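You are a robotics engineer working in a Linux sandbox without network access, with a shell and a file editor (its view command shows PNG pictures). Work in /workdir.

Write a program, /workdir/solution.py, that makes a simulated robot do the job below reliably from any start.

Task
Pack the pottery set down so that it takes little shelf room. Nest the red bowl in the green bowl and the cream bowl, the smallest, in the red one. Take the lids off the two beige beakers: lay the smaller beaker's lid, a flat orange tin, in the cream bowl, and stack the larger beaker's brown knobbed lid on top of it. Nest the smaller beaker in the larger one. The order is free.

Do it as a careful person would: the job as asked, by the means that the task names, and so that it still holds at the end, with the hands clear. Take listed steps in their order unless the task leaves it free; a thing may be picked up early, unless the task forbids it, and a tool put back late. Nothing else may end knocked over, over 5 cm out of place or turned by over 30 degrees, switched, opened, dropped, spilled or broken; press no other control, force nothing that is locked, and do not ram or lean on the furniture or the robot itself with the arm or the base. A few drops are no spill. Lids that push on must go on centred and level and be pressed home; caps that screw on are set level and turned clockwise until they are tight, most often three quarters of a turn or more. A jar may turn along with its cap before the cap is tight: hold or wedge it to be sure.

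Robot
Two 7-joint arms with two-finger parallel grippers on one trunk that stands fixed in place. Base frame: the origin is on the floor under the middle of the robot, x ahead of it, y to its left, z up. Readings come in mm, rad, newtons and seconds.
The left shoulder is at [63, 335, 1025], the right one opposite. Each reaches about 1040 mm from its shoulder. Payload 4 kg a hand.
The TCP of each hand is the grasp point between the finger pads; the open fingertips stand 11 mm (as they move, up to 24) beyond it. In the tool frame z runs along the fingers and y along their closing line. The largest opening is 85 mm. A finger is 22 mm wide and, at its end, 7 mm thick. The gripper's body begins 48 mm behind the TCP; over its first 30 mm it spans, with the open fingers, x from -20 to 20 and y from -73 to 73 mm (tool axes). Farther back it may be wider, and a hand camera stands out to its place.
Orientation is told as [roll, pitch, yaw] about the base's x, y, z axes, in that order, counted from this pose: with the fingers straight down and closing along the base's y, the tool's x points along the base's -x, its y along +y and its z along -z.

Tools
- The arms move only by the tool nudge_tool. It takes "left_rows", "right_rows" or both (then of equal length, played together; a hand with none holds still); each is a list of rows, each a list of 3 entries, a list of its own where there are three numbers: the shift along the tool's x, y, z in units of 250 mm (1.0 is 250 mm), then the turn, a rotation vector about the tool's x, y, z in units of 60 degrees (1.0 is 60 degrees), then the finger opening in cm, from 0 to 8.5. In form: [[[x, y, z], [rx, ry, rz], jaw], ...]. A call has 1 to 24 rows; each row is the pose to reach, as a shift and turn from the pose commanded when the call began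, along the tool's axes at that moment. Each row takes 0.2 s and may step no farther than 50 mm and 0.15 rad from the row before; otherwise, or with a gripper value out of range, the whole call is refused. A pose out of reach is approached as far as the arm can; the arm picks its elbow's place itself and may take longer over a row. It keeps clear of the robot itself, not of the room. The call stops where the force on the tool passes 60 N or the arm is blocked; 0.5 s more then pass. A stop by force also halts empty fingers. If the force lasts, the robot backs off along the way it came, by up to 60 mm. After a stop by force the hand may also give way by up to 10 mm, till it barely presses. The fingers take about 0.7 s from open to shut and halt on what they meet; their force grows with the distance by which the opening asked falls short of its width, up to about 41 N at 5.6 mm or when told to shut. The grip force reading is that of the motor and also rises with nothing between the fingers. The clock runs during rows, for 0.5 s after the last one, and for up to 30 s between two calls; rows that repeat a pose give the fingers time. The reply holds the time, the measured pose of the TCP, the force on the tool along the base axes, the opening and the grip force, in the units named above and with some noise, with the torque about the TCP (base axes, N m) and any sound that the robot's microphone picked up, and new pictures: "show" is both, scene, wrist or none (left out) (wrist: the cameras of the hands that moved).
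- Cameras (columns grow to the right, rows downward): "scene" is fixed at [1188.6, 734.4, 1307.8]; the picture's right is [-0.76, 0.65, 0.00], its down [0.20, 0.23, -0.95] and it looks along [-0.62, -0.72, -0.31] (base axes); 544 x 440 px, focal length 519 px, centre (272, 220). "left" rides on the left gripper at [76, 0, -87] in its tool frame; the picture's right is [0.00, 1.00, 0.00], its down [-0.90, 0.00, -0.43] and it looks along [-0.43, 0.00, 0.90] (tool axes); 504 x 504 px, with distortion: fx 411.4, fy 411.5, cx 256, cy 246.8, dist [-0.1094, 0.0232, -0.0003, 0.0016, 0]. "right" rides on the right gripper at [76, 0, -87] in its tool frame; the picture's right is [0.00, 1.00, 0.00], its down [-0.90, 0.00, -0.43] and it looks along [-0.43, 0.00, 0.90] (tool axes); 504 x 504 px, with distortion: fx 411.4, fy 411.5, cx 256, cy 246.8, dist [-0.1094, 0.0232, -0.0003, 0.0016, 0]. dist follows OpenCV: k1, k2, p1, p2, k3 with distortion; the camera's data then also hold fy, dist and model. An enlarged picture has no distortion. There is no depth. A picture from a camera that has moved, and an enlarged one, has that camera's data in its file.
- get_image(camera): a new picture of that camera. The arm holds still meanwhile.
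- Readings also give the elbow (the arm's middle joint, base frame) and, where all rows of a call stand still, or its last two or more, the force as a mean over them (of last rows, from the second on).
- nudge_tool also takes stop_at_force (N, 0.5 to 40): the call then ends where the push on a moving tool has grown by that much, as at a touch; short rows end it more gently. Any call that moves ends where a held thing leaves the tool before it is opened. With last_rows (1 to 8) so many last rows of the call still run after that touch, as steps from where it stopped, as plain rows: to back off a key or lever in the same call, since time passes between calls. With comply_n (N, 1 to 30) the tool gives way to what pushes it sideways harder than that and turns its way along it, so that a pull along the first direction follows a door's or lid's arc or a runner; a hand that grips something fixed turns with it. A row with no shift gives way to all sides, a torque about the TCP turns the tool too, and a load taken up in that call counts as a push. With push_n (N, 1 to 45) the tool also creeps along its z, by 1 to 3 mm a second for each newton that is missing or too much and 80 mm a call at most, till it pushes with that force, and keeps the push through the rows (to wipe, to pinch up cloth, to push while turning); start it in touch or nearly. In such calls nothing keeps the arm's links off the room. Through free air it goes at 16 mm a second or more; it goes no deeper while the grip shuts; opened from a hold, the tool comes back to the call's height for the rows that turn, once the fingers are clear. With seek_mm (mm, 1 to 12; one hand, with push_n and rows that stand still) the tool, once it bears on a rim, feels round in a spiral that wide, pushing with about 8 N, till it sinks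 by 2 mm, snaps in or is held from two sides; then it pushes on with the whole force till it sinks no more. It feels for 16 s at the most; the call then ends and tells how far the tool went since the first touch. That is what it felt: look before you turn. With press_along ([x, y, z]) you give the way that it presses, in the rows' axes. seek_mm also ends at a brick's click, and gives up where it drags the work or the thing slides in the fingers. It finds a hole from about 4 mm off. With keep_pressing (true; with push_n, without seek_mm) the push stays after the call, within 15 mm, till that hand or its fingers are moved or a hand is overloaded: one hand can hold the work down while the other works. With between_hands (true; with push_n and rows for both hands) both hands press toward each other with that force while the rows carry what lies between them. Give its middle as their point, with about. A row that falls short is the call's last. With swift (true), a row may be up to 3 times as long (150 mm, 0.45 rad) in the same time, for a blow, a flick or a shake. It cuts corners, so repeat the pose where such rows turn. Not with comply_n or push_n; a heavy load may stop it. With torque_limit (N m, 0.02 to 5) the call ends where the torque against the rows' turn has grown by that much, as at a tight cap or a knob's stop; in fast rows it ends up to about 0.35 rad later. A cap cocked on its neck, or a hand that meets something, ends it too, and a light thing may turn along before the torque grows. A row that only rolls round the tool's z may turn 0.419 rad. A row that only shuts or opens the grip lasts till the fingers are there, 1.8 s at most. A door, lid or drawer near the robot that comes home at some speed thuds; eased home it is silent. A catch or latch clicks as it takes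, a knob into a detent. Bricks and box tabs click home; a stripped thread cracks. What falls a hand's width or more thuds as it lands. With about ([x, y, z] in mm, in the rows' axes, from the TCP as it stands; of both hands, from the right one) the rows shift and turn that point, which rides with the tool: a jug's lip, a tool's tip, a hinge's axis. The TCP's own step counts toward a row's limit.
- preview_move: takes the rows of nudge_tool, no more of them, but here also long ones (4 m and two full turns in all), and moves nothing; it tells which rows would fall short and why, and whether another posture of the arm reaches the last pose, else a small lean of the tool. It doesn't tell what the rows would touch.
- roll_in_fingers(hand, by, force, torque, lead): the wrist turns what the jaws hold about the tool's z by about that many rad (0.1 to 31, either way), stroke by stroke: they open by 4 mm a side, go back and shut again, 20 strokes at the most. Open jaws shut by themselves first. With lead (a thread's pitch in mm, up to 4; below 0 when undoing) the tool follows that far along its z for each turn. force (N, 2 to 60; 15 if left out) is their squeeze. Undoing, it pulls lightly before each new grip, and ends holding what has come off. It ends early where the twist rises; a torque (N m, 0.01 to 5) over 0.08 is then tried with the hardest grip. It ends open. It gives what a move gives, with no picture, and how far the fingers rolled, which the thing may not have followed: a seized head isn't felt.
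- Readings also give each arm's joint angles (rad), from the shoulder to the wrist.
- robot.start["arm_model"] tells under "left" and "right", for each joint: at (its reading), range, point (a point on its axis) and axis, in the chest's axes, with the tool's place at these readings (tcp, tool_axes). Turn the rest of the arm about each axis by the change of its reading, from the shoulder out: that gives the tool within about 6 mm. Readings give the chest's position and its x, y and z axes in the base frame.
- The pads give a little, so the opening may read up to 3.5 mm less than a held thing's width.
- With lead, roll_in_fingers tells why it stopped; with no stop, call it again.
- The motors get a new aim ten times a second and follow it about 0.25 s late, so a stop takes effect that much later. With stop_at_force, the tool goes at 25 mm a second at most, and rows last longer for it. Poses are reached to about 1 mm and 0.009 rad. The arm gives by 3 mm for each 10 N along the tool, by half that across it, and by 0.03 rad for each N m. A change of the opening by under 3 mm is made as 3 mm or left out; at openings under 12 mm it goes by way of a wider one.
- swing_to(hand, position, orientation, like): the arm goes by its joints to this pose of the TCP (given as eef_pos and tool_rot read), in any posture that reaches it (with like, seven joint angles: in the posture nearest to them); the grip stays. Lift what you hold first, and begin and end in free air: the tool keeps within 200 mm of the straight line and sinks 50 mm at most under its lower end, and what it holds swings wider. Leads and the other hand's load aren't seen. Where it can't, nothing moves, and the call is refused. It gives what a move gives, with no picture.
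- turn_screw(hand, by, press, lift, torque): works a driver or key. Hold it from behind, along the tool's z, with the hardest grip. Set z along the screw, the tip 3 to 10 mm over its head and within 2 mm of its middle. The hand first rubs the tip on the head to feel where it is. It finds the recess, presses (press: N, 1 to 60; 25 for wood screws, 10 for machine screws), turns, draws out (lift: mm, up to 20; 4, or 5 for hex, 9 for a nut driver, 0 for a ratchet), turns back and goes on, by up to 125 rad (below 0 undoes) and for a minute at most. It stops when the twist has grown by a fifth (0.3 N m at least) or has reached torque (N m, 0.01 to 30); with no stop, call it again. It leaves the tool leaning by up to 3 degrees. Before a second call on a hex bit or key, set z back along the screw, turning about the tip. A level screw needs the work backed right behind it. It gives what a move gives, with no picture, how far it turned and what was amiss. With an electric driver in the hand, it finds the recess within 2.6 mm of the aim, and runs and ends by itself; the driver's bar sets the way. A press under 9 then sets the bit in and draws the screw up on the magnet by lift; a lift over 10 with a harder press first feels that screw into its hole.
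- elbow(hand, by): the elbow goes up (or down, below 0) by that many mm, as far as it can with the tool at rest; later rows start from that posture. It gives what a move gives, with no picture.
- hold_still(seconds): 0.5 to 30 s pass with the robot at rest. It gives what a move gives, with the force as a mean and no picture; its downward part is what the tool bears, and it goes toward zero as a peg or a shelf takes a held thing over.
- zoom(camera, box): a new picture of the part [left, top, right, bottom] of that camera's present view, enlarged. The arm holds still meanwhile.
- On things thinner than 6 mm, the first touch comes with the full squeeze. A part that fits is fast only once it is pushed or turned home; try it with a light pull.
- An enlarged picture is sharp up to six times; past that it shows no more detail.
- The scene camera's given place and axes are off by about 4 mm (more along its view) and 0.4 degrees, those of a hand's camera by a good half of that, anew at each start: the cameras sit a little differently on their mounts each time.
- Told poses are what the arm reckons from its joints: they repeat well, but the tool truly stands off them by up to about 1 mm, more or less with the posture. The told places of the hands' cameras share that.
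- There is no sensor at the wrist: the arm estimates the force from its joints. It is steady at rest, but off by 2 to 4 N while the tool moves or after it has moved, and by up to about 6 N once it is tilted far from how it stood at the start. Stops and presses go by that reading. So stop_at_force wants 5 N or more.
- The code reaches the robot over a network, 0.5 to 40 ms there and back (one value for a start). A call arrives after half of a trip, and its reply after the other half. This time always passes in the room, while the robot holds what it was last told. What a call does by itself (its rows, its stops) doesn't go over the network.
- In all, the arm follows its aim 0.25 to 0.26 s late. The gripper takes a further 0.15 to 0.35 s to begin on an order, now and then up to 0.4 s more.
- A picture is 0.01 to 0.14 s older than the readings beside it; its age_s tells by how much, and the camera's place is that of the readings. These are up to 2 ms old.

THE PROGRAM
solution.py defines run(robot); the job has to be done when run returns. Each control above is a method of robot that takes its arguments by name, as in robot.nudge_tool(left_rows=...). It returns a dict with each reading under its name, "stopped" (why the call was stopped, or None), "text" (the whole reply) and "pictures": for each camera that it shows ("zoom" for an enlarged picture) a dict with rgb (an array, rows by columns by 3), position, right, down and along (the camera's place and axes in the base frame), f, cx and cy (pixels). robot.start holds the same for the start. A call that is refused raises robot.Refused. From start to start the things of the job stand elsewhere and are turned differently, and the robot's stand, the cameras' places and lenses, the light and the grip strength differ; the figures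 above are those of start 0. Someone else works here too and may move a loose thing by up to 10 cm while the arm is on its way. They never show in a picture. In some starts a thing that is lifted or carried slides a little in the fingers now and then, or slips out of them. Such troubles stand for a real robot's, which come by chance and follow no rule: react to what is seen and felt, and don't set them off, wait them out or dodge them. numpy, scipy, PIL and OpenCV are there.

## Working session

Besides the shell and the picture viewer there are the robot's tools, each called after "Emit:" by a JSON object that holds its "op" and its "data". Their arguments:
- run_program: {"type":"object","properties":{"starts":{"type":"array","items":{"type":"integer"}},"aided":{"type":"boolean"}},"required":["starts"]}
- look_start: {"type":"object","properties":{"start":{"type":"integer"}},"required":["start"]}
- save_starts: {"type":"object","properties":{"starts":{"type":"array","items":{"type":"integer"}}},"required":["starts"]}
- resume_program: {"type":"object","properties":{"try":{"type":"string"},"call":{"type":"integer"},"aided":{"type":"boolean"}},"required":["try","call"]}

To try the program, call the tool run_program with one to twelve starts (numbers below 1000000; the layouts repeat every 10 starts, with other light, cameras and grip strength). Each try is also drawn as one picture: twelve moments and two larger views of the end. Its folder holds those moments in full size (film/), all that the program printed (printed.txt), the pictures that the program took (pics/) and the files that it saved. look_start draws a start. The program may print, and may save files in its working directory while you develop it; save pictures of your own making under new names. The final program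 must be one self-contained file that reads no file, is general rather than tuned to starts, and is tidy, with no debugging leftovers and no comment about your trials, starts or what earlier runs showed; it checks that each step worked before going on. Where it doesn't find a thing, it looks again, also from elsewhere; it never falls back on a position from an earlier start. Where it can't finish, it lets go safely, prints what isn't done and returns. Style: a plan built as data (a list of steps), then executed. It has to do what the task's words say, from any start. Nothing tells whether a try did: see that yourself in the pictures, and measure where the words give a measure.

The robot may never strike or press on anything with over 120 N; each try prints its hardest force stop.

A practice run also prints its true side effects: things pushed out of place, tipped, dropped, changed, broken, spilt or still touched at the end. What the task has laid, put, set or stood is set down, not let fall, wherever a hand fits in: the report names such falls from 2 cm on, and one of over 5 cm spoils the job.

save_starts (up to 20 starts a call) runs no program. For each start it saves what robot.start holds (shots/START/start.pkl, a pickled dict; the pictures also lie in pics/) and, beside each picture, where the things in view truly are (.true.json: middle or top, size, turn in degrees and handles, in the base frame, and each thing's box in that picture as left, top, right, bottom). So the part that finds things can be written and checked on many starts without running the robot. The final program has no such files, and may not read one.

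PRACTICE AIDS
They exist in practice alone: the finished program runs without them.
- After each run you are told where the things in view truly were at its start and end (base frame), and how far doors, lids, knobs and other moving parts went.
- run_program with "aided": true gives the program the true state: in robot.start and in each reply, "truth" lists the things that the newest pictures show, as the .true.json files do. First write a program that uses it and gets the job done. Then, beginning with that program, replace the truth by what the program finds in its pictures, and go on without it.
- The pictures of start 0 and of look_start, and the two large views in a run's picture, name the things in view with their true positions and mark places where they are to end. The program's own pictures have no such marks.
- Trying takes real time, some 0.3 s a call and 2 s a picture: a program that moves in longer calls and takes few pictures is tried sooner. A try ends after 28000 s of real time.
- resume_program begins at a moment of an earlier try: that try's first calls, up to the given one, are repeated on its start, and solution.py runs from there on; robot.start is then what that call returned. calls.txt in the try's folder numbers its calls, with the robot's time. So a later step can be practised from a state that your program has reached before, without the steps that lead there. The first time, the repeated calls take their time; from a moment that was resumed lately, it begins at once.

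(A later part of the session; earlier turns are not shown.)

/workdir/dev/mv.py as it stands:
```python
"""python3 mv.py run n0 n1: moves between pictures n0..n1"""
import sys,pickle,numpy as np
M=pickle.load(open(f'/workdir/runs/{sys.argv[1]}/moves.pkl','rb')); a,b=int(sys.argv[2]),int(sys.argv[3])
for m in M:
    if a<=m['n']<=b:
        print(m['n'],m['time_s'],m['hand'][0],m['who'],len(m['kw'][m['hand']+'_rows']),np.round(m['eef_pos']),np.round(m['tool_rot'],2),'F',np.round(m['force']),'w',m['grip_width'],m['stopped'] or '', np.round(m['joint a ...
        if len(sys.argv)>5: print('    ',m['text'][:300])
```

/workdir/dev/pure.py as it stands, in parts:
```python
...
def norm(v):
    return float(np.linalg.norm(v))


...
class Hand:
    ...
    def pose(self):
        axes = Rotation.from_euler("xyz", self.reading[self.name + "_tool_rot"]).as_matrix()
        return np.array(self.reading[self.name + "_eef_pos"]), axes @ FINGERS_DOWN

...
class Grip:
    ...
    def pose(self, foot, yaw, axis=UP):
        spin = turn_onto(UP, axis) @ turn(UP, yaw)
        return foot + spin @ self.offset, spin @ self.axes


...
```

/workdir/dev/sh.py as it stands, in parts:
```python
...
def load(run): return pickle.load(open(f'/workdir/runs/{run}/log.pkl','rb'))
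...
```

Emit:
{"op": "run_program", "data": {"starts": [10,11,12,13,14,15,16,17,18,19], "aided": true}}

```text
start 10: the program ran to its end; ended at 1291 s after 538 calls; force stops 0; side effects: none; picture: runs/017_start10/film.png
truly, at the start (base frame, mm): stoneware bowl middle [641.0, 11.0, 878.0], turned 156.0 degrees; stoneware bowl middle [809.0, -210.0, 878.0], turned -13.0 degrees; stoneware bowl middle [689.0, 364.0, 878.0], turned 147.0 degrees; tin of encaustic wax middle [846.0, -31.0, 935.0], turned 38.0 degrees; teapot lid middle [656.0, -272.0, 964.0], turned -64.0 degrees; bisque beaker middle [846.0, -31.0, 885.0], turned 38.0 degrees; bisque beaker middle [656.0, -272.0, 897.0], turned -64.0 degrees
truly, at the end (base frame, mm): stoneware bowl middle [809.0, -210.0, 889.0], turned 112.0 degrees; stoneware bowl middle [809.0, -210.0, 878.0], turned -13.0 degrees; stoneware bowl middle [689.0, 364.0, 878.0], turned 147.0 degrees; tin of encaustic wax middle [860.0, -32.0, 935.0], turned 52.0 degrees; teapot lid middle [656.0, -272.0, 964.0], turned -64.0 degrees; bisque beaker middle [847.0, -33.0, 885.0], turned 42.0 degrees; bisque beaker middle [656.0, -272.0, 897.0], turned -64.0 degrees
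g again: the left hand did not get there (out of reach).
 #118 survey table 850.6736286071396 missing {'tin', 'small'} bad {}
 #120 survey table 850.6736286071396 missing {'tin', 'small'} bad {}
Looking again: the left hand did not get there (out of reach).
 #126 survey table 850.6736286071396 missing {'tin', 'small'} bad {}
 #128 survey table 850.6736286071396 missing {'tin', 'small'} bad {}
Looking again: the left hand did not get there (out of reach).
 #134 survey table 850.6736286071396 missing {'tin', 'small'} bad {}
 #136 survey table 850.6736286071396 missing {'tin', 'small'} bad {}
Looking again: the left hand did not get there (out of reach).
 #142 survey table 850.6736286071396 missing {'tin', 'small'} bad {}
 #144 survey table 850.6736286071396 missing {'tin', 'small'} bad {}
Looking again: the left hand did not get there (out of reach).
 #150 survey table 850.6736286071396 missing {'tin', 'small'} bad {}
 #152 survey table 850.6736286071396 missing {'tin', 'small'} bad {}
Looking again: the left hand did not get there (out of reach).
 #158 survey table 850.6736286071396 missing {'tin', 'small'} bad {}
 #160 survey table 850.6736286071396 missing {'tin', 'small'} bad {}
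Looking again: the left hand did not get there (out of reach).
 #166 survey table 850.6736286071396 missing {'tin', 'small'} bad {}
 #168 survey table 850.6736286071396 missing {'tin', 'small'} bad {}
Looking again: the left hand did not get there (out of reach).
 #174 survey table 850.6736286071396 missing {'tin', 'small'} bad {}
 #176 survey table 850.6736286071396 missing {'tin', 'small'} bad {}
Looking again: the left hand did not get there (out of reach).
 #182 survey table 850.6736286071396 missing {'tin', 'small'} bad {}
 #184 survey table 850.6736286071396 missing {'tin', 'small'} bad {}
Looking again: the left hand did not get there (out of reach).
 #190 survey table 850.6736286071396 missing {'tin', 'small'} bad {}
 #192 survey table 850.6736286071396 missing {'tin', 'small'} bad {}
Looking again: the left hand did not get there (out of reach).
 #198 survey table 850.6736286071396 missing {'tin', 'small'} bad {}
 #200 survey table 850.6736286071396 missing {'tin', 'small'} bad {}
Looking again: the left hand did not get there (out of reach).
Not done: put the red bowl in or on the green bowl; put the cream bowl in or on the red bowl; put the orange tin in or on the cream bowl; put the brown lid in or on the orange tin; put the smaller beaker in or on the larger beaker.

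start 11: the program ran to its end; ended at 227 s after 173 calls; force stops 0; side effects: none; picture: runs/017_start11/film.png
truly, at the start (base frame, mm): stoneware bowl middle [678.0, 171.0, 878.0], turned -109.0 degrees; stoneware bowl middle [799.0, -67.0, 878.0], turned 66.0 degrees; stoneware bowl middle [787.0, 482.0, 878.0], turned 137.0 degrees; tin of encaustic wax middle [861.0, 103.0, 935.0], turned -103.0 degrees; teapot lid middle [805.0, -236.0, 964.0], turned -94.0 degrees; bisque beaker middle [861.0, 103.0, 885.0], turned -103.0 degrees; bisque beaker middle [805.0, -236.0, 897.0], turned -94.0 degrees
truly, at the end (base frame, mm): stoneware bowl middle [802.0, -66.0, 884.0], turned -103.0 degrees; stoneware bowl middle [802.0, -66.0, 878.0], turned 78.0 degrees; stoneware bowl middle [801.0, -66.0, 890.0], turned 79.0 degrees; tin of encaustic wax middle [801.0, -66.0, 895.0], turned -112.0 degrees; teapot lid middle [802.0, -64.0, 930.0], turned -81.0 degrees; bisque beaker middle [802.0, -239.0, 892.0], turned -96.0 degrees; bisque beaker middle [802.0, -239.0, 897.0], turned -94.0 degrees
red:r0  #11 check red -2,-1,8 done False
red:r0 cream:l30  #25 check cream 1,0,8 done False
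cream:r10  #31 check cream 1,0,6 done False
cream:r15 tin:l35 lid:r25 small:r45 The set is packed.

start 12: the program ran to its end; ended at 163 s after 120 calls; force stops 0; side effects: none; picture: runs/017_start12/film.png
truly, at the start (base frame, mm): stoneware bowl middle [656.0, 128.0, 878.0], turned 66.0 degrees; stoneware bowl middle [812.0, -158.0, 878.0], turned -6.0 degrees; stoneware bowl middle [625.0, 341.0, 878.0], turned 19.0 degrees; tin of encaustic wax middle [827.0, 78.0, 935.0], turned 121.0 degrees; teapot lid middle [798.0, -320.0, 964.0], turned -153.0 degrees; bisque beaker middle [827.0, 78.0, 885.0], turned 121.0 degrees; bisque beaker middle [798.0, -320.0, 897.0], turned -153.0 degrees
truly, at the end (base frame, mm): stoneware bowl middle [812.0, -158.0, 884.0], turned 42.0 degrees; stoneware bowl middle [812.0, -158.0, 878.0], turned -5.0 degrees; stoneware bowl middle [813.0, -158.0, 890.0], turned -49.0 degrees; tin of encaustic wax middle [813.0, -158.0, 895.0], turned 98.0 degrees; teapot lid middle [810.0, -158.0, 930.0], turned -141.0 degrees; bisque beaker middle [797.0, -318.0, 891.0], turned 75.0 degrees; bisque beaker middle [797.0, -318.0, 897.0], turned -154.0 degrees
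red:r0 cream:r35 tin:r40 lid:r20 small:r35 The set is packed.

start 13: the program ran to its end; ended at 212 s after 154 calls; force stops 0; side effects: none; picture: runs/017_start13/film.png
truly, at the start (base frame, mm): stoneware bowl middle [649.0, 222.0, 878.0], turned 133.0 degrees; stoneware bowl middle [661.0, -18.0, 878.0], turned -126.0 degrees; stoneware bowl middle [714.0, 579.0, 878.0], turned 36.0 degrees; tin of encaustic wax middle [809.0, 31.0, 935.0], turned -158.0 degrees; teapot lid middle [764.0, -417.0, 964.0], turned 19.0 degrees; bisque beaker middle [809.0, 31.0, 885.0], turned -158.0 degrees; bisque beaker middle [764.0, -417.0, 897.0], turned 19.0 degrees
truly, at the end (base frame, mm): stoneware bowl middle [662.0, -15.0, 884.0], turned 105.0 degrees; stoneware bowl middle [661.0, -15.0, 878.0], turned -118.0 degrees; stoneware bowl middle [662.0, -15.0, 890.0], turned -31.0 degrees; tin of encaustic wax middle [662.0, -15.0, 896.0], turned -167.0 degrees; teapot lid middle [662.0, -15.0, 931.0], turned 53.0 degrees; bisque beaker middle [760.0, -415.0, 892.0], turned -167.0 degrees; bisque beaker middle [761.0, -415.0, 897.0], turned 18.0 degrees
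truly, parts that move: bag sealer timer dial turns from 0 (shut) to 180 (open) degrees: 0 at the start, 0 to 0 on the way, 0 at the end
red:l0  #11 check red 0,-2,11 done False
red:l0  #14 take red NOT FOUND
cream:l0 tin:l25 lid:r15 small:r30  #43 take small d -14,59,0 tilt 0 err 0,0,0
Looking again: the smaller beaker has moved.
small:r35 The set is packed.

start 14: the program ran to its end; ended at 267 s after 219 calls; force stops 0; side effects: none; picture: runs/017_start14/film.png
truly, at the start (base frame, mm): stoneware bowl middle [791.0, 299.0, 878.0], turned 8.0 degrees; stoneware bowl middle [736.0, -68.0, 878.0], turned -97.0 degrees; stoneware bowl middle [798.0, 518.0, 878.0], turned -52.0 degrees; tin of encaustic wax middle [884.0, -12.0, 935.0], turned 89.0 degrees; teapot lid middle [656.0, -439.0, 964.0], turned -71.0 degrees; bisque beaker middle [884.0, -12.0, 885.0], turned 89.0 degrees; bisque beaker middle [656.0, -439.0, 897.0], turned -71.0 degrees
truly, at the end (base frame, mm): stoneware bowl middle [736.0, -68.0, 884.0], turned -9.0 degrees; stoneware bowl middle [736.0, -68.0, 878.0], turned -97.0 degrees; stoneware bowl middle [736.0, -68.0, 890.0], turned -101.0 degrees; tin of encaustic wax middle [736.0, -68.0, 895.0], turned 90.0 degrees; teapot lid middle [737.0, -68.0, 930.0], turned -41.0 degrees; bisque beaker middle [652.0, -438.0, 892.0], turned 56.0 degrees; bisque beaker middle [651.0, -438.0, 897.0], turned -70.0 degrees
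red:l0 cream:l15 tin:r40 lid:r15 small:r40  #44 inspect lid d 1,1,7 tilt 1 err 1,0,9
 #44 check lid 2,1,10 done False
lid:r15  #47 take lid d 1,1,3 tilt 1 err 1,0,5
 #52 inspect lid d -2,-3,6 tilt 0 err -2,-4,8
 #52 check lid -2,-3,9 done False
lid:r15  #60 inspect lid d 1,0,8 tilt 1 err 1,-1,10
 #60 check lid 2,0,11 done False
lid:r15  #68 inspect lid d 0,-1,4 tilt 1 err 1,-2,6
 #68 check lid 0,-2,7 done False
lid:r15  #76 inspect lid d 0,-1,5 tilt 1 err 0,-2,8
 #76 check lid 0,-1,8 done False
lid:r15 The set is packed.

start 15: the program ran to its end; ended at 984 s after 486 calls; force stops 0; side effects: bisque ware tipped; bowl bar was pushed out of place; bisque ware was pushed out of place; picture: runs/017_start15/film.png
truly, at the start (base frame, mm): stoneware bowl middle [777.0, 125.0, 878.0], turned -15.0 degrees; stoneware bowl middle [797.0, -77.0, 878.0], turned 18.0 degrees; stoneware bowl middle [724.0, 441.0, 878.0], turned 61.0 degrees; tin of encaustic wax middle [950.0, 20.0, 935.0], turned -90.0 degrees; teapot lid middle [727.0, -297.0, 964.0], turned 163.0 degrees; bisque beaker middle [950.0, 20.0, 885.0], turned -90.0 degrees; bisque beaker middle [727.0, -297.0, 897.0], turned 163.0 degrees
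truly, at the end (base frame, mm): stoneware bowl middle [766.0, 206.0, 884.0], turned -23.0 degrees; stoneware bowl middle [766.0, 206.0, 878.0], turned 22.0 degrees; stoneware bowl middle [892.0, 125.0, 878.0], turned -27.0 degrees; tin of encaustic wax middle [892.0, 125.0, 883.0], turned -128.0 degrees; teapot lid middle [783.0, -217.0, 870.0], turned 149.0 degrees; bisque beaker middle [781.0, 62.0, 885.0], turned -84.0 degrees; bisque beaker middle [720.0, 1.0, 888.0], turned 140.0 degrees
9 survey table 850.3937417642451 missing {'large'} bad {'lid': '-7,-9,16'}
 #115 survey table 850.3937417642451 missing {'large'} bad {'lid': '-7,-9,16'}
tin:l30 Looking again: the fingers met something at the orange tin.
 #121 survey table 850.3937417642451 missing {'large'} bad {'lid': '-7,-9,16'}
 #122 survey table 850.3937417642451 missing {'large'} bad {'lid': '-7,-9,16'}
Looking again: the right hand did not get there (out of reach).
 #131 survey table 850.3937417642451 missing {'large'} bad {'lid': '-7,-9,16'}
 #132 survey table 850.3937417642451 missing {'large'} bad {'lid': '-7,-9,16'}
Looking again: the left hand did not get there (out of reach).
 #138 survey table 850.3937417642451 missing {'large'} bad {'lid': '-7,-9,16'}
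 #139 survey table 850.3937417642451 missing {'large'} bad {'lid': '-7,-9,16'}
Looking again: the left hand did not get there (out of reach).
 #145 survey table 850.3937417642451 missing {'large'} bad {'lid': '-7,-9,16'}
 #146 survey table 850.3937417642451 missing {'large'} bad {'lid': '-7,-9,16'}
Looking again: the left hand did not get there (out of reach).
 #152 survey table 850.3937417642451 missing {'large'} bad {'lid': '-7,-9,16'}
 #153 survey table 850.3937417642451 missing {'large'} bad {'lid': '-7,-9,16'}
Looking again: the left hand did not get there (out of reach).
 #159 survey table 850.3937417642451 missing {'large'} bad {'lid': '-7,-9,16'}
 #160 survey table 850.3937417642451 missing {'large'} bad {'lid': '-7,-9,16'}
Looking again: the left hand did not get there (out of reach).
 #166 survey table 850.3937417642451 missing {'large'} bad {'lid': '-7,-9,16'}
 #167 survey table 850.3937417642451 missing {'large'} bad {'lid': '-7,-9,16'}
Looking again: the left hand did not get there (out of reach).
 #173 survey table 850.3937417642451 missing {'large'} bad {'lid': '-7,-9,16'}
 #174 survey table 850.3937417642451 missing {'large'} bad {'lid': '-7,-9,16'}
Looking again: the left hand did not get there (out of reach).
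 #180 survey table 850.3937417642451 missing {'large'} bad {'lid': '-7,-9,16'}
 #181 survey table 850.3937417642451 missing {'large'} bad {'lid': '-7,-9,16'}
Looking again: the left hand did not get there (out of reach).
 #187 survey table 850.3937417642451 missing {'large'} bad {'lid': '-7,-9,16'}
Looking again: the left hand did not get there (out of reach).
Not done: put the cream bowl in or on the red bowl; put the brown lid in or on the orange tin; put the smaller beaker in or on the larger beaker.

start 16: the program ran to its end; ended at 206 s after 147 calls; force stops 0; side effects: none; picture: runs/017_start16/film.png
truly, at the start (base frame, mm): stoneware bowl middle [715.0, 110.0, 878.0], turned 2.0 degrees; stoneware bowl middle [832.0, -76.0, 878.0], turned 81.0 degrees; stoneware bowl middle [836.0, 282.0, 878.0], turned -179.0 degrees; tin of encaustic wax middle [881.0, 73.0, 935.0], turned 100.0 degrees; teapot lid middle [683.0, -234.0, 964.0], turned -4.0 degrees; bisque beaker middle [881.0, 73.0, 885.0], turned 100.0 degrees; bisque beaker middle [683.0, -234.0, 897.0], turned -4.0 degrees
truly, at the end (base frame, mm): stoneware bowl middle [832.0, -79.0, 884.0], turned -13.0 degrees; stoneware bowl middle [832.0, -79.0, 878.0], turned 79.0 degrees; stoneware bowl middle [832.0, -79.0, 890.0], turned 125.0 degrees; tin of encaustic wax middle [832.0, -79.0, 895.0], turned 92.0 degrees; teapot lid middle [832.0, -80.0, 930.0], turned 6.0 degrees; bisque beaker middle [681.0, -230.0, 892.0], turned 57.0 degrees; bisque beaker middle [681.0, -230.0, 897.0], turned -4.0 degrees
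red:r15 cream:l35  #19 check cream 1,0,10 done False
cream:r20 tin:l40 lid:r30 small:l35 The set is packed.

start 17: the program ran to its end; ended at 164 s after 123 calls; force stops 0; side effects: none; picture: runs/017_start17/film.png
truly, at the start (base frame, mm): stoneware bowl middle [785.0, 176.0, 878.0], turned 132.0 degrees; stoneware bowl middle [694.0, -32.0, 878.0], turned 159.0 degrees; stoneware bowl middle [805.0, 525.0, 878.0], turned 69.0 degrees; tin of encaustic wax middle [895.0, -20.0, 935.0], turned 19.0 degrees; teapot lid middle [678.0, -212.0, 964.0], turned -91.0 degrees; bisque beaker middle [895.0, -20.0, 885.0], turned 19.0 degrees; bisque beaker middle [678.0, -212.0, 897.0], turned -91.0 degrees
truly, at the end (base frame, mm): stoneware bowl middle [691.0, -31.0, 884.0], turned 117.0 degrees; stoneware bowl middle [691.0, -31.0, 878.0], turned 162.0 degrees; stoneware bowl middle [691.0, -31.0, 890.0], turned 26.0 degrees; tin of encaustic wax middle [691.0, -31.0, 895.0], turned 14.0 degrees; teapot lid middle [692.0, -31.0, 930.0], turned -77.0 degrees; bisque beaker middle [675.0, -215.0, 891.0], turned 29.0 degrees; bisque beaker middle [676.0, -215.0, 897.0], turned -95.0 degrees
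red:l0 cream:l0 tin:l45 lid:r10 small:r40 The set is packed.

start 18: the program ran to its end; ended at 203 s after 146 calls; force stops 0; side effects: none; picture: runs/017_start18/film.png
truly, at the start (base frame, mm): stoneware bowl middle [701.0, 50.0, 878.0], turned -2.0 degrees; stoneware bowl middle [827.0, -124.0, 878.0], turned -25.0 degrees; stoneware bowl middle [763.0, 309.0, 878.0], turned 166.0 degrees; tin of encaustic wax middle [883.0, 176.0, 935.0], turned 82.0 degrees; teapot lid middle [832.0, -299.0, 964.0], turned 75.0 degrees; bisque beaker middle [883.0, 176.0, 885.0], turned 82.0 degrees; bisque beaker middle [832.0, -299.0, 897.0], turned 75.0 degrees
truly, at the end (base frame, mm): stoneware bowl middle [824.0, -125.0, 884.0], turned -22.0 degrees; stoneware bowl middle [823.0, -126.0, 878.0], turned -22.0 degrees; stoneware bowl middle [824.0, -125.0, 890.0], turned 114.0 degrees; tin of encaustic wax middle [824.0, -126.0, 895.0], turned 58.0 degrees; teapot lid middle [824.0, -127.0, 930.0], turned 87.0 degrees; bisque beaker middle [829.0, -296.0, 892.0], turned 66.0 degrees; bisque beaker middle [829.0, -296.0, 897.0], turned 75.0 degrees
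red:r0 cream:l40  #19 check cream 1,-1,9 done False
cream:r15 tin:l40 lid:r25 Looking again: the left hand did not get there (out of reach).
lid:r25 small:r55 The set is packed.

start 19: the program ran to its end; ended at 188 s after 139 calls; force stops 0; side effects: none; picture: runs/017_start19/film.png
truly, at the start (base frame, mm): stoneware bowl middle [653.0, 132.0, 878.0], turned 26.0 degrees; stoneware bowl middle [765.0, -187.0, 878.0], turned 78.0 degrees; stoneware bowl middle [776.0, 336.0, 878.0], turned -122.0 degrees; tin of encaustic wax middle [850.0, -29.0, 935.0], turned 89.0 degrees; teapot lid middle [820.0, -371.0, 964.0], turned -140.0 degrees; bisque beaker middle [850.0, -29.0, 885.0], turned 89.0 degrees; bisque beaker middle [820.0, -371.0, 897.0], turned -140.0 degrees
truly, at the end (base frame, mm): stoneware bowl middle [763.0, -192.0, 884.0], turned 5.0 degrees; stoneware bowl middle [763.0, -192.0, 878.0], turned 96.0 degrees; stoneware bowl middle [763.0, -191.0, 890.0], turned -175.0 degrees; tin of encaustic wax middle [763.0, -192.0, 895.0], turned 83.0 degrees; teapot lid middle [764.0, -192.0, 930.0], turned -124.0 degrees; bisque beaker middle [817.0, -369.0, 891.0], turned 88.0 degrees; bisque beaker middle [817.0, -369.0, 897.0], turned -141.0 degrees
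red:r0  #10 held red d -5,-3,4 tilt 3 err -4,-1,4 w 3.8
 #11 check red 0,0,7 done False
red:r0 cream:l35 tin:r35 lid:r20 small:r35 The set is packed.
```

```bash
cd /workdir/runs; head -c 1800 017_start10/printed.txt; echo; echo ------; head -c 5000 017_start15/printed.txt | cut -c1-170
```

```text
 #3 survey table 851.8469327331181 missing {'tin', 'small'} bad {}
 #6 survey table 851.8469327331181 missing {'tin', 'small'} bad {}
 #12 survey table 851.8469327331181 missing {'small'} bad {'tin': '388,46,-54'}
red:r0  #14 take red d 17,-49,0 tilt 0 err -1,0,1
Looking again: the red bowl has moved.
 #18 survey table 851.2091501926998 missing {'tin', 'small'} bad {}
Looking again: the left hand did not get there (out of reach).
 #25 survey table 851.2091501926998 missing {'tin', 'small'} bad {}
 #28 survey table 851.2091501926998 missing {'tin', 'small'} bad {}
 #34 survey table 851.2091501926998 missing {'small'} bad {'tin': '362,29,-35'}
red:r0  #42 check red -1,0,7 done False
red:r5 Looking again: missed the red bowl (the jaws read 15 mm).
 #49 survey table 850.6736286071396 missing {'tin', 'small'} bad {}
Looking again: the right hand did not get there (out of reach).
 #54 survey table 850.6736286071396 missing {'tin', 'small'} bad {}
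 #56 survey table 850.6736286071396 missing {'tin', 'small'} bad {}
Looking again: the left hand did not get there (out of reach).
 #62 survey table 850.6736286071396 missing {'tin', 'small'} bad {}
 #64 survey table 850.6736286071396 missing {'tin', 'small'} bad {}
Looking again: the left hand did not get there (out of reach).
 #70 survey table 850.6736286071396 missing {'tin', 'small'} bad {}
 #72 survey table 850.6736286071396 missing {'tin', 'small'} bad {}
Looking again: the left hand did not get there (out of reach).
 #78 survey table 850.6736286071396 missing {'tin', 'small'} bad {}
 #80 survey table 850.6736286071396 missing {'tin', 'small'} bad {}
Looking again: the left hand did not get there (out of reach).
 #86 survey table 850.6736286071396 missing {'tin', 'small'} bad {}
 #88 survey table 850.6736286071396 missing {'tin
------
red:r20 cream:l30 tin:l55 lid:r25  #32 bring tin d 0,0,-4 tilt 8 err -1,1,-1
Looking again: the right hand did not get there (out of reach).
lid:r20 small:l55 Looking again: the left hand did not get there (out of reach).
Looking again: the left hand did not get there (out of reach).
 #55 held small d -14,4,-1 tilt 13 err 1,0,1 w 56.2
 #60 survey table 850.3897603878665 missing {'large'} bad {'tin': '-2,4,6', 'red': '-5,1,10'}
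 #61 survey table 850.3897603878665 missing {'large'} bad {'tin': '-2,4,6', 'red': '-5,1,10'}
 #67 survey table 850.3897603878665 missing set() bad {'red': '-5,1,10', 'tin': '503,86,-7', 'lid': '-13,3,33', 'large': '76,-62,9'}
lid:r25  #68 take lid d 13,-2,-33 tilt 0 err -1,1,1
cream:l25 Looking again: the left hand did not get there (out of reach).
Looking again: the left hand did not get there (out of reach).
 #82 survey table 850.3937417642451 missing set() bad {'green': '-1,10,0', 'large': '76,-62,9', 'red': '-1,9,10', 'lid': '-9,-10,19'}
red:l20 large:l30  #90 take large NOT FOUND
Looking again: the larger beaker is not where it was.
 #94 survey table 850.3937417642451 missing {'large'} bad {'lid': '-4,2,10'}
 #96 survey table 850.3937417642451 missing {'large'} bad {'lid': '-4,2,10'}
 #102 survey table 850.3937417642451 missing {'large'} bad {'lid': '-4,2,10'}
tin:l35 Looking again: the fingers met something at the orange tin.
 #108 survey table 850.3937417642451 missing {'large'} bad {'lid': '-7,-9,16'}
 #109 survey table 850.3937417642451 missing {'large'} bad {'lid': '-7,-9,16'}
 #115 survey table 850.3937417642451 missing {'large'} bad {'lid': '-7,-9,16'}
tin:l30 Looking again: the fingers met something at the orange tin.
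 #121 survey table 850.3937417642451 missing {'large'} bad {'lid': '-7,-9,16'}
 #122 survey table 850.3937417642451 missing {'large'} bad {'lid': '-7,-9,16'}
Looking again: the right hand did not get there (out of reach).
 #131 survey table 850.3937417642451 missing {'large'} bad {'lid': '-7,-9,16'}
 #132 survey table 850.3937417642451 missing {'large'} bad {'lid': '-7,-9,16'}
Looking again: the left hand did not get there (out of reach).
 #138 survey table 850.3937417642451 missing {'large'} bad {'lid': '-7,-9,16'}
 #139 survey table 850.3937417642451 missing {'large'} bad {'lid': '-7,-9,16'}
Looking again: the left hand did not get there (out of reach).
 #145 survey table 850.3937417642451 missing {'large'} bad {'lid': '-7,-9,16'}
 #146 survey table 850.3937417642451 missing {'large'} bad {'lid': '-7,-9,16'}
Looking again: the left hand did not get there (out of reach).
 #152 survey table 850.3937417642451 missing {'large'} bad {'lid': '-7,-9,16'}
 #153 survey table 850.3937417642451 missing {'large'} bad {'lid': '-7,-9,16'}
Looking again: the left hand did not get there (out of reach).
 #159 survey table 850.3937417642451 missing {'large'} bad {'lid': '-7,-9,16'}
 #160 survey table 850.3937417642451 missing {'large'} bad {'lid': '-7,-9,16'}
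Looking again: the left hand did not get there (out of reach).
 #166 survey table 850.3937417642451 missing {'large'} bad {'lid': '-7,-9,16'}
 #167 survey table 850.3937417642451 missing {'large'} bad {'lid': '-7,-9,16'}
Looking again: the left hand did not get there (out of reach).
 #173 survey table 850.3937417642451 missing {'large'} bad {'lid': '-7,-9,16'}
 #174 survey table 850.3937417642451 missing {'large'} bad {'lid': '-7,-9,16'}
Looking again: the left hand did not get there (out of reach).
 #180 survey table 850.3937417642451 missing {'large'} bad {'lid': '-7,-9,16'}
 #181 survey table 850.3937417642451 missing {'large'} bad {'lid': '-7,-9,16'}
Looking again: the left hand did not get there (out of reach).
 #187 survey table 850.3937417642451 missing {'large'} bad {'lid': '-7,-9,16'}
Looking again: the left hand did not get there (out of reach).
Not done: put the cream bowl in or on the red bowl; put the brown lid in or on the orange tin; put the smaller beaker in or on the larger beaker.
```

```bash
cd /workdir/dev; python3 sh.py 017_start10 0 1 2 3 9 12 > /dev/null; cat > oor.py <<'E'
"""list the moves whose text says a row fell short"""
import sys,pickle,numpy as np,glob,os
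from scipy.spatial.transform import Rotation as R
import pure as S
for p in sorted(glob.glob(f'/workdir/runs/{sys.argv[1]}*/moves.pkl')):
    M=pickle.load(open(p,'rb')); last={}; c=0
    for m in M:
        h=m['hand']; pose=np.array(m['eef_pos']),R.from_euler('xyz',m['tool_rot']).as_matrix()@S.FINGERS_DOWN
        if h in last and not m['stopped']:
            row=m['kw'][h+'_rows'][-1]; t,a=last[h][0]
            aim=t+a@np.array(row[0])*250, a@R.from_rotvec(np.array(row[1])*60,degrees=True).as_matrix()
            d=S.norm(aim[0]-pose[0]); tw=R.from_matrix(aim[1].T@pose[1]).magnitude()
            if d>3.5 or tw>0.03:
                c+=1
                if c<int(sys.argv[2]): print(p.split('/')[3],m['n'],h[0],m['who'],'aim',np.round(aim[0]),'z',np.round(aim[1][:,2],2),'d %.1f tw %.3f'%(d,tw),'\n     q0',np.round(last[h][1],2),'q',np.round(m['joint angles'],2),'elb',np.round(m['elbow']))
        last[h]=pose,m['joint angles']
E
python3 oor.py 017 7; python3 -c "
import pickle;s=pickle.load(open('/workdir/shots/0/start.pkl','rb'));print(s['arm_model']['left']['range'],s['arm_model']['right']['range'])"
```

```text
017_start10 17 l follow<park<travel<survey aim [ 388.  485. 1180.] z [ 0.26 -0.   -0.97] d 4.1 tw 0.005 
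     q0 [ 1.08  0.21  0.88  1.12 -0.    1.28 -0.26] q [ 1.06 -0.36  1.13  1.55  0.3   1.48  0.09] elb [-1.000e+00  4.580e+02  1.421e+03]
017_start10 22 l follow<travel<survey<start_afresh aim [1098.   50.  988.] z [ 0.87 -0.24 -0.42] d 58.1 tw 0.129 
     q0 [ 1.06 -0.35  1.14  1.54  0.29  1.48  0.11] q [ 0.25  1.43  0.31  0.06 -0.35  0.39  0.04] elb [ 465.  232. 1081.]
017_start10 47 l follow<travel<survey<start_afresh aim [ 578.  165. 1280.] z [ 0.59  0.   -0.81] d 3.7 tw 0.002 
     q0 [ 0.57  0.23  1.28  1.18 -0.59  1.38  0.61] q [ 1.32  0.31  1.36  1.12 -0.28  1.31 -0.09] elb [ 104.  201. 1423.]
017_start10 48 l follow<park<travel<survey aim [ 388.  485. 1180.] z [ 0.26  0.   -0.97] d 4.1 tw 0.007 
     q0 [ 1.32  0.31  1.36  1.12 -0.28  1.31 -0.09] q [ 1.82  0.09  2.52  1.54 -0.22  1.48  0.7 ] elb [  67.  287. 1444.]
017_start10 51 r follow<travel<survey<start_afresh aim [1059.  -51. 1011.] z [ 0.89  0.25 -0.38] d 10.3 tw 0.221 
     q0 [ 0.71 -0.19  1.05  1.55  0.07  1.43  0.35] q [ 0.28  1.37  0.08  0.35 -1.2   0.03  1.12] elb [ 459. -223. 1107.]
017_start10 59 l follow<travel<survey<start_afresh aim [ 658.   35. 1280.] z [ 0.74  0.   -0.67] d 37.8 tw 0.006 
     q0 [ 2.56 -0.16  2.44  1.31  0.19  0.88 -0.12] q [ 3.06 -0.66  1.58  1.06  1.48  1.54 -1.01] elb [ 314.  340. 1361.]
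017_start11 26 l follow<park<travel<take aim [ 386.  484. 1180.] z [ 0.26  0.   -0.97] d 3.6 tw 0.002 
     q0 [ 0.34  0.76 -0.25  0.94  0.02  0.91  0.79] q [-0.25 -0.06  0.29  1.53 -0.12  1.44  0.54] elb [  36.  330. 1445.]
017_start13 22 l follow<travel<bring<put aim [691. -30. 993.] z [ 0.14 -0.16 -0.98] d 3.5 tw 0.005 
     q0 [-0.35  0.73  0.02  1.17 -0.02  1.02  1.58] q [ 0.43  1.03 -0.3   0.4   0.2   1.52  1.97] elb [ 389.  186. 1244.]
017_start13 40 r follow<lower<put<advance aim [659. -16. 960.] z [ 0.23  0.12 -0.97] d 4.5 tw 0.002 
     q0 [ 0.55  0.74  0.16  1.01 -0.13  1.13  0.06] q [ 0.55  0.76  0.16  1.03 -0.13  1.09  0.06] elb [ 309. -183. 1330.]
017_start13 41 r follow<shift<release<put aim [657. -17. 986.] z [ 0.23  0.12 -0.97] d 4.9 tw 0.000 
     q0 [ 0.55  0.76  0.16  1.03 -0.13  1.09  0.06] q [ 0.55  0.74  0.16  1.01 -0.12  1.13  0.06] elb [ 305. -186. 1335.]
017_start14 58 r follow<lower<put<advance aim [734. -70. 958.] z [ 0.23  0.09 -0.97] d 5.0 tw 0.006 
     q0 [ 0.37  0.91  0.02  0.69 -0.02  1.3   0.  ] q [ 0.38  0.91  0.02  0.73 -0.02  1.25 -0.01] elb [ 371. -213. 1283.]
017_start14 59 r follow<shift<release<put aim [733. -70. 985.] z [ 0.24  0.09 -0.97] d 4.7 tw 0.000 
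     q0 [ 0.38  0.91  0.02  0.73 -0.02  1.25 -0.01] q [ 0.38  0.9   0.02  0.7  -0.02  1.29 -0.01] elb [ 367. -215. 1288.]
017_start15 34 r follow<lower<put<advance aim [794. -80. 958.] z [ 0.4   0.14 -0.9 ] d 5.2 tw 0.003 
     q0 [ 0.29  0.91 -0.11  0.74  0.1   1.06 -0.02] q [ 0.29  0.92 -0.11  0.79  0.1   1.   -0.02] elb [ 381. -241. 1282.]
017_start15 34 r follow<travel<set_down<free_hands aim [723.  71. 927.] z [ 0.36  0.22 -0.9 ] d 4.8 tw 0.006 
     q0 [ 0.29  0.92 -0.11  0.79  0.1   1.   -0.02] q [ 0.49  0.94 -0.13  0.87  0.12  0.9  -0.04] elb [ 361. -175. 1274.]
017_start15 35 r follow<set_down<free_hands<start_afresh aim [723.  71. 898.] z [ 0.36  0.22 -0.9 ] d 4.3 tw 0.003 
     q0 [ 0.48  0.94 -0.16  0.89  0.17  0.88 -0.06] q [ 0.48  0.95 -0.16  0.91  0.17  0.84 -0.06] elb [ 366. -176. 1269.]
017_start15 35 r follow<shift<release<set_down aim [719.  70. 924.] z [ 0.37  0.23 -0.9 ] d 3.7 tw 0.002 
     q0 [ 0.48  0.95 -0.16  0.91  0.17  0.84 -0.06] q [ 0.48  0.92 -0.16  0.92  0.16  0.86 -0.06] elb [ 360. -180. 1280.]
017_start15 46 r follow<lower<put<advance aim [793. -76. 960.] z [ 0.32  0.11 -0.94] d 4.0 tw 0.004 
     q0 [ 0.29  1.02 -0.18  0.48  0.18  1.29 -0.04] q [ 0.28  1.01 -0.19  0.55  0.17  1.24 -0.04] elb [ 404. -235. 1248.]
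017_start15 47 r follow<shift<release<put aim [789. -78. 985.] z [ 0.32  0.12 -0.94] d 4.6 tw 0.002 
     q0 [ 0.28  1.01 -0.19  0.55  0.17  1.24 -0.04] q [ 0.29  1.   -0.19  0.53  0.17  1.27 -0.04] elb [ 400. -236. 1254.]
017_start16 12 l follow<travel<take<take aim [ 745.  237. 1004.] z [ 0.6  -0.04 -0.8 ] d 4.4 tw 0.013 
     q0 [-0.19 -0.07  0.35  1.52 -0.12  1.45  0.55] q [0.21 0.56 0.09 1.44 0.02 0.51 0.26] elb [ 280.  289. 1381.]
017_start16 40 r follow<lower<put<advance aim [826. -81. 958.] z [ 0.47  0.16 -0.87] d 4.0 tw 0.004 
     q0 [ 0.27  0.94 -0.14  0.71  0.14  0.97 -0.04] q [ 0.26  0.95 -0.14  0.76  0.14  0.92 -0.04] elb [ 391. -246. 1271.]
017_start16 41 r set_jaw<let_go<release<put aim [826. -81. 962.] z [ 0.47  0.16 -0.87] d 4.2 tw 0.000 
     q0 [ 0.26  0.95 -0.14  0.76  0.14  0.92 -0.04] q [ 0.26  0.95 -0.14  0.77  0.14  0.91 -0.04] elb [ 391. -246. 1270.]
017_start18 34 l follow<park<travel<take aim [ 392.  485. 1180.] z [ 0.26 -0.   -0.97] d 5.5 tw 0.004 
     q0 [ 0.51  0.86 -0.04  0.85  0.02  0.74  0.  ] q [-0.19 -0.07  0.33  1.53 -0.11  1.45  0.53] elb [  33.  331. 1445.]
017_start18 45 r set_jaw<let_go<release<put aim [ 819. -126.  962.] z [ 0.41  0.11 -0.91] d 3.9 tw 0.000 
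     q0 [ 0.16  0.98 -0.35  0.69  0.34  1.07 -0.13] q [ 0.16  0.98 -0.34  0.7   0.34  1.06 -0.13] elb [ 405. -281. 1261.]
[[-3.05433, 3.05433], [-2.19911, 2.19911], [-3.05433, 3.05433], [0.03491, 2.53073], [-3.05433, 3.05433], [-2.04204, 2.04204], [-3.05433, 3.05433]] [[-3.05433, 3.05433], [-2.19911, 2.19911], [-3.05433, 3.05433], [0.03491, 2.53073], [-3.05433, 3.05433], [-2.04204, 2.04204], [-3.05433, 3.05433]]
```

View /tmp/m.png

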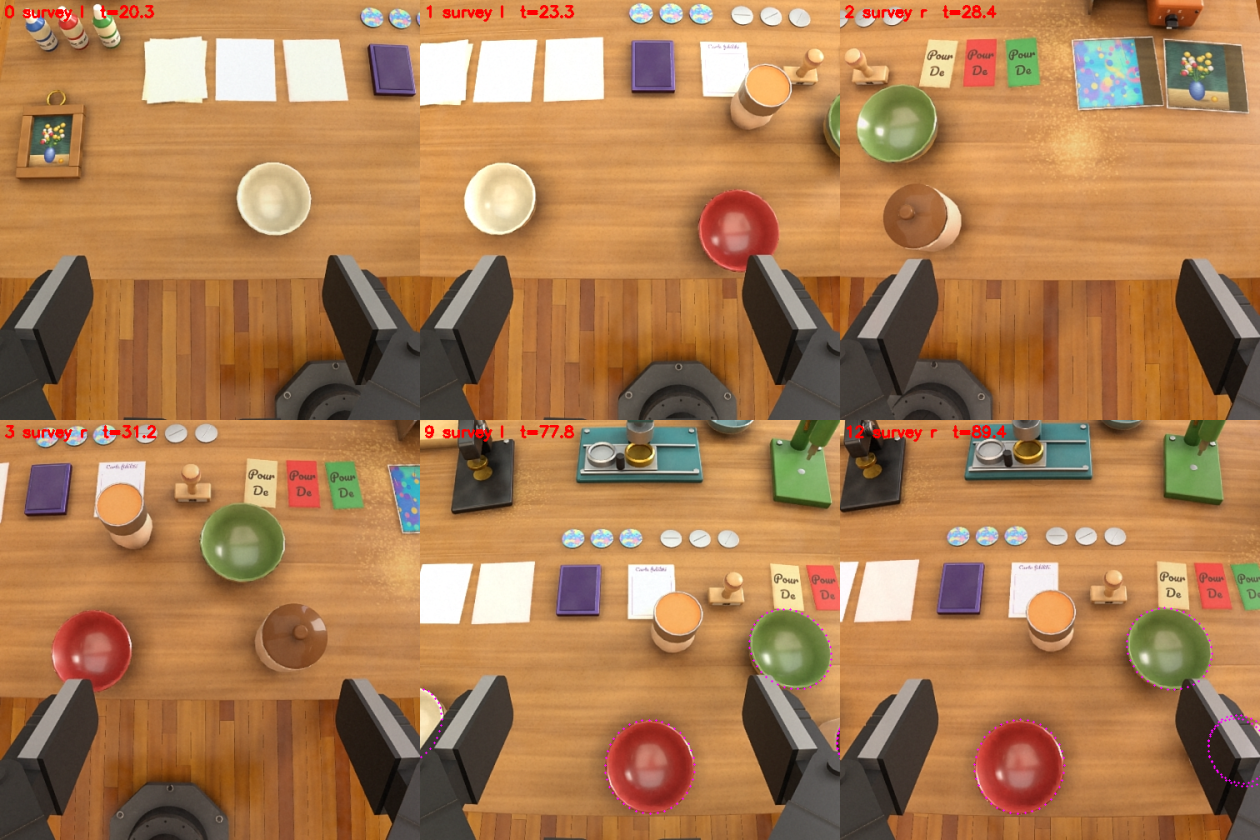

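```bash
cd /workdir/dev; python3 mv.py 017_start15 49 58 q | cut -c1-200; python3 sh.py 017_start15 52 53 54 55 56 60
```

```text
49 182.9 l follow<take<take<advance 2 [907.  34. 953.] [-0.02  0.96  2.79] F [-1.  2.  1.] w 80.6  [ 0.39  1.    0.13  0.98 -0.38  0.22  0.3 ]
50 185.1 l follow<take<take<advance 5 [938.  24. 930.] [0.   0.96 2.8 ] F [0. 1. 1.] w 80.6  [ 0.4   1.12  0.2   0.79 -0.45  0.3   0.3 ]
51 187.4 l set_jaw<take<take<advance 3 [938.  25. 930.] [0.   0.96 2.8 ] F [-0.  1.  0.] w 56.6  [ 0.4   1.12  0.2   0.79 -0.45  0.3   0.3 ]
51 189.1 l follow<shift<take<take 2 [938.  23. 945.] [0.   0.96 2.8 ] F [ 1.  1. -2.] w 56.6  [ 0.4   1.11  0.22  0.76 -0.45  0.34  0.28]
52 192.4 l follow<travel<bring<put 13 [ 732. -202. 1033.] [0.   0.96 2.38] F [ 1. -1. -2.] w 56.6  [ 0.64  0.82  0.01  1.08 -0.37  0.31  0.42]
53 193.6 l follow<travel<bring<put 3 [ 719. -287. 1034.] [-0.    0.96  2.38] F [ 1.  1. -1.] w 56.6  [ 0.82  0.94  0.2   0.82 -0.34  0.44  0.2 ]
54 195.1 l follow<lower<put<advance 1 [ 717. -287. 1032.] [0.02 0.96 2.4 ] F [ 0.  2. -1.] w 56.6  [ 0.82  0.94  0.19  0.83 -0.34  0.43  0.21]
54 197.9 l follow<lower<put<advance 16 [ 718. -287.  996.] [0.   0.97 2.39] F [-1.  1.  1.] w 56.6 stopped in row 11 (left hand): the force on the tool changed by as much as was asked; the commanded p
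55 198.9 l follow<shift<lower<put 2 [ 718. -286. 1004.] [0.   0.96 2.39] F [ 0.  0. -1.] w 56.6  [ 0.82  0.96  0.18  0.89 -0.34  0.35  0.22]
55 200.0 l follow<lower<put<advance 3 [ 715. -289. 1004.] [0.   0.96 2.74] F [ 0.  3. -1.] w 56.6  [ 1.13  1.09  0.82  0.76 -0.41  0.55 -0.37]
55 202.6 l follow<lower<put<advance 10 [ 715. -291.  962.] [-0.    0.97  2.73] F [-0.  3.  5.] w 56.6  [ 1.15  1.14  0.81  0.82 -0.41  0.45 -0.39]
55 206.5 l follow<travel<set_down<free_hands 16 [769.  67. 960.] [0.02 0.95 2.8 ] F [ 1.  1. -2.] w 56.2  [ 0.3   0.7  -0.07  1.6  -0.14 -0.1   0.17]
55 207.4 l follow<travel<set_down<free_hands 1 [770.  64. 958.] [0.   0.96 2.78] F [ 1.  2. -1.] w 56.2  [ 0.32  0.7  -0.05  1.61 -0.14 -0.13  0.17]
56 208.6 l follow<set_down<free_hands<start_afresh 2 [766.  66. 944.] [-0.03  1.21  2.79] F [1. 3. 2.] w 56.2  [ 0.36  0.79 -0.03  1.8  -0.12 -0.66  0.1 ]
56 210.0 l follow<set_down<free_hands<start_afresh 5 [766.  66. 944.] [-0.02  1.2   2.81] F [1. 3. 2.] w 56.2 stopped in row 5 (left hand): the force on the tool changed by as much as was asked; the c
56 211.7 l set_jaw<let_go<release<set_down 3 [766.  66. 943.] [-0.05  1.19  2.77] F [1. 2. 2.] w 80.6  [ 0.36  0.78 -0.03  1.79 -0.11 -0.63  0.1 ]
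56 212.8 l follow<shift<release<set_down 3 [754.  70. 962.] [-0.05  1.19  2.77] F [0. 1. 1.] w 80.6  [ 0.36  0.73 -0.03  1.83 -0.11 -0.61  0.11]
56 214.1 l follow<shift<release<set_down 3 [ 688.   91. 1004.] [-0.05  1.19  2.77] F [1. 2. 0.] w 85.1  [ 0.37  0.55 -0.03  2.04 -0.13 -0.64  0.11]
57 217.8 l follow<travel<survey<start_afresh 11 [ 584.  456. 1278.] [ 0.    0.62 -3.14] F [0. 1. 1.] w 85.1  [-0.48  0.16 -0.15  1.13 -0.18  1.26  0.33]
58 220.5 l follow<travel<survey<start_afresh 7 [ 581.  166. 1281.] [-0.    0.63 -3.14] F [ 1.  2. -0.] w 85.1  [ 0.19  0.2  -0.37  1.08  0.39  1.32 -0.52]
52 bring [ 732. -202. 1033.] {'red': [797, -76, 884], 'green': [797, -77, 878], 'cream': [797, -76, 890], 'tin': [797, -76, 896], 'lid': [796, -76, 931], 'small': [741, -212, 989], 'large': [727, -297, 897]}
53 bring [ 719. -287. 1034.] {'red': [797, -76, 884], 'green': [797, -77, 878], 'cream': [797, -76, 890], 'tin': [797, -76, 896], 'lid': [796, -76, 931], 'small': [728, -297, 989], 'large': [727, -297, 897]}
54 lower [ 718. -287.  996.] {'red': [797, -76, 884], 'green': [797, -77, 878], 'cream': [797, -76, 890], 'tin': [797, -76, 896], 'lid': [796, -76, 931], 'small': [727, -297, 952], 'large': [727, -297, 897]}
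55 set_down [770.  64. 958.] {'red': [809, -66, 884], 'green': [809, -66, 878], 'cream': [809, -66, 890], 'tin': [809, -66, 896], 'lid': [808, -65, 931], 'small': [775, 60, 912], 'large': [726, 6, 890]}
56 release [ 688.   91. 1004.] {'red': [809, -66, 884], 'green': [809, -66, 878], 'cream': [809, -66, 890], 'tin': [809, -66, 896], 'lid': [808, -65, 931], 'small': [781, 62, 885], 'large': [719, 0, 888]}
60 survey [ 583. -164. 1281.] {'red': [809, -66, 884], 'green': [809, -66, 878], 'cream': [809, -66, 890], 'tin': [809, -66, 896], 'lid': [808, -65, 931], 'small': [781, 62, 885], 'large': [719, 0, 888]}
```

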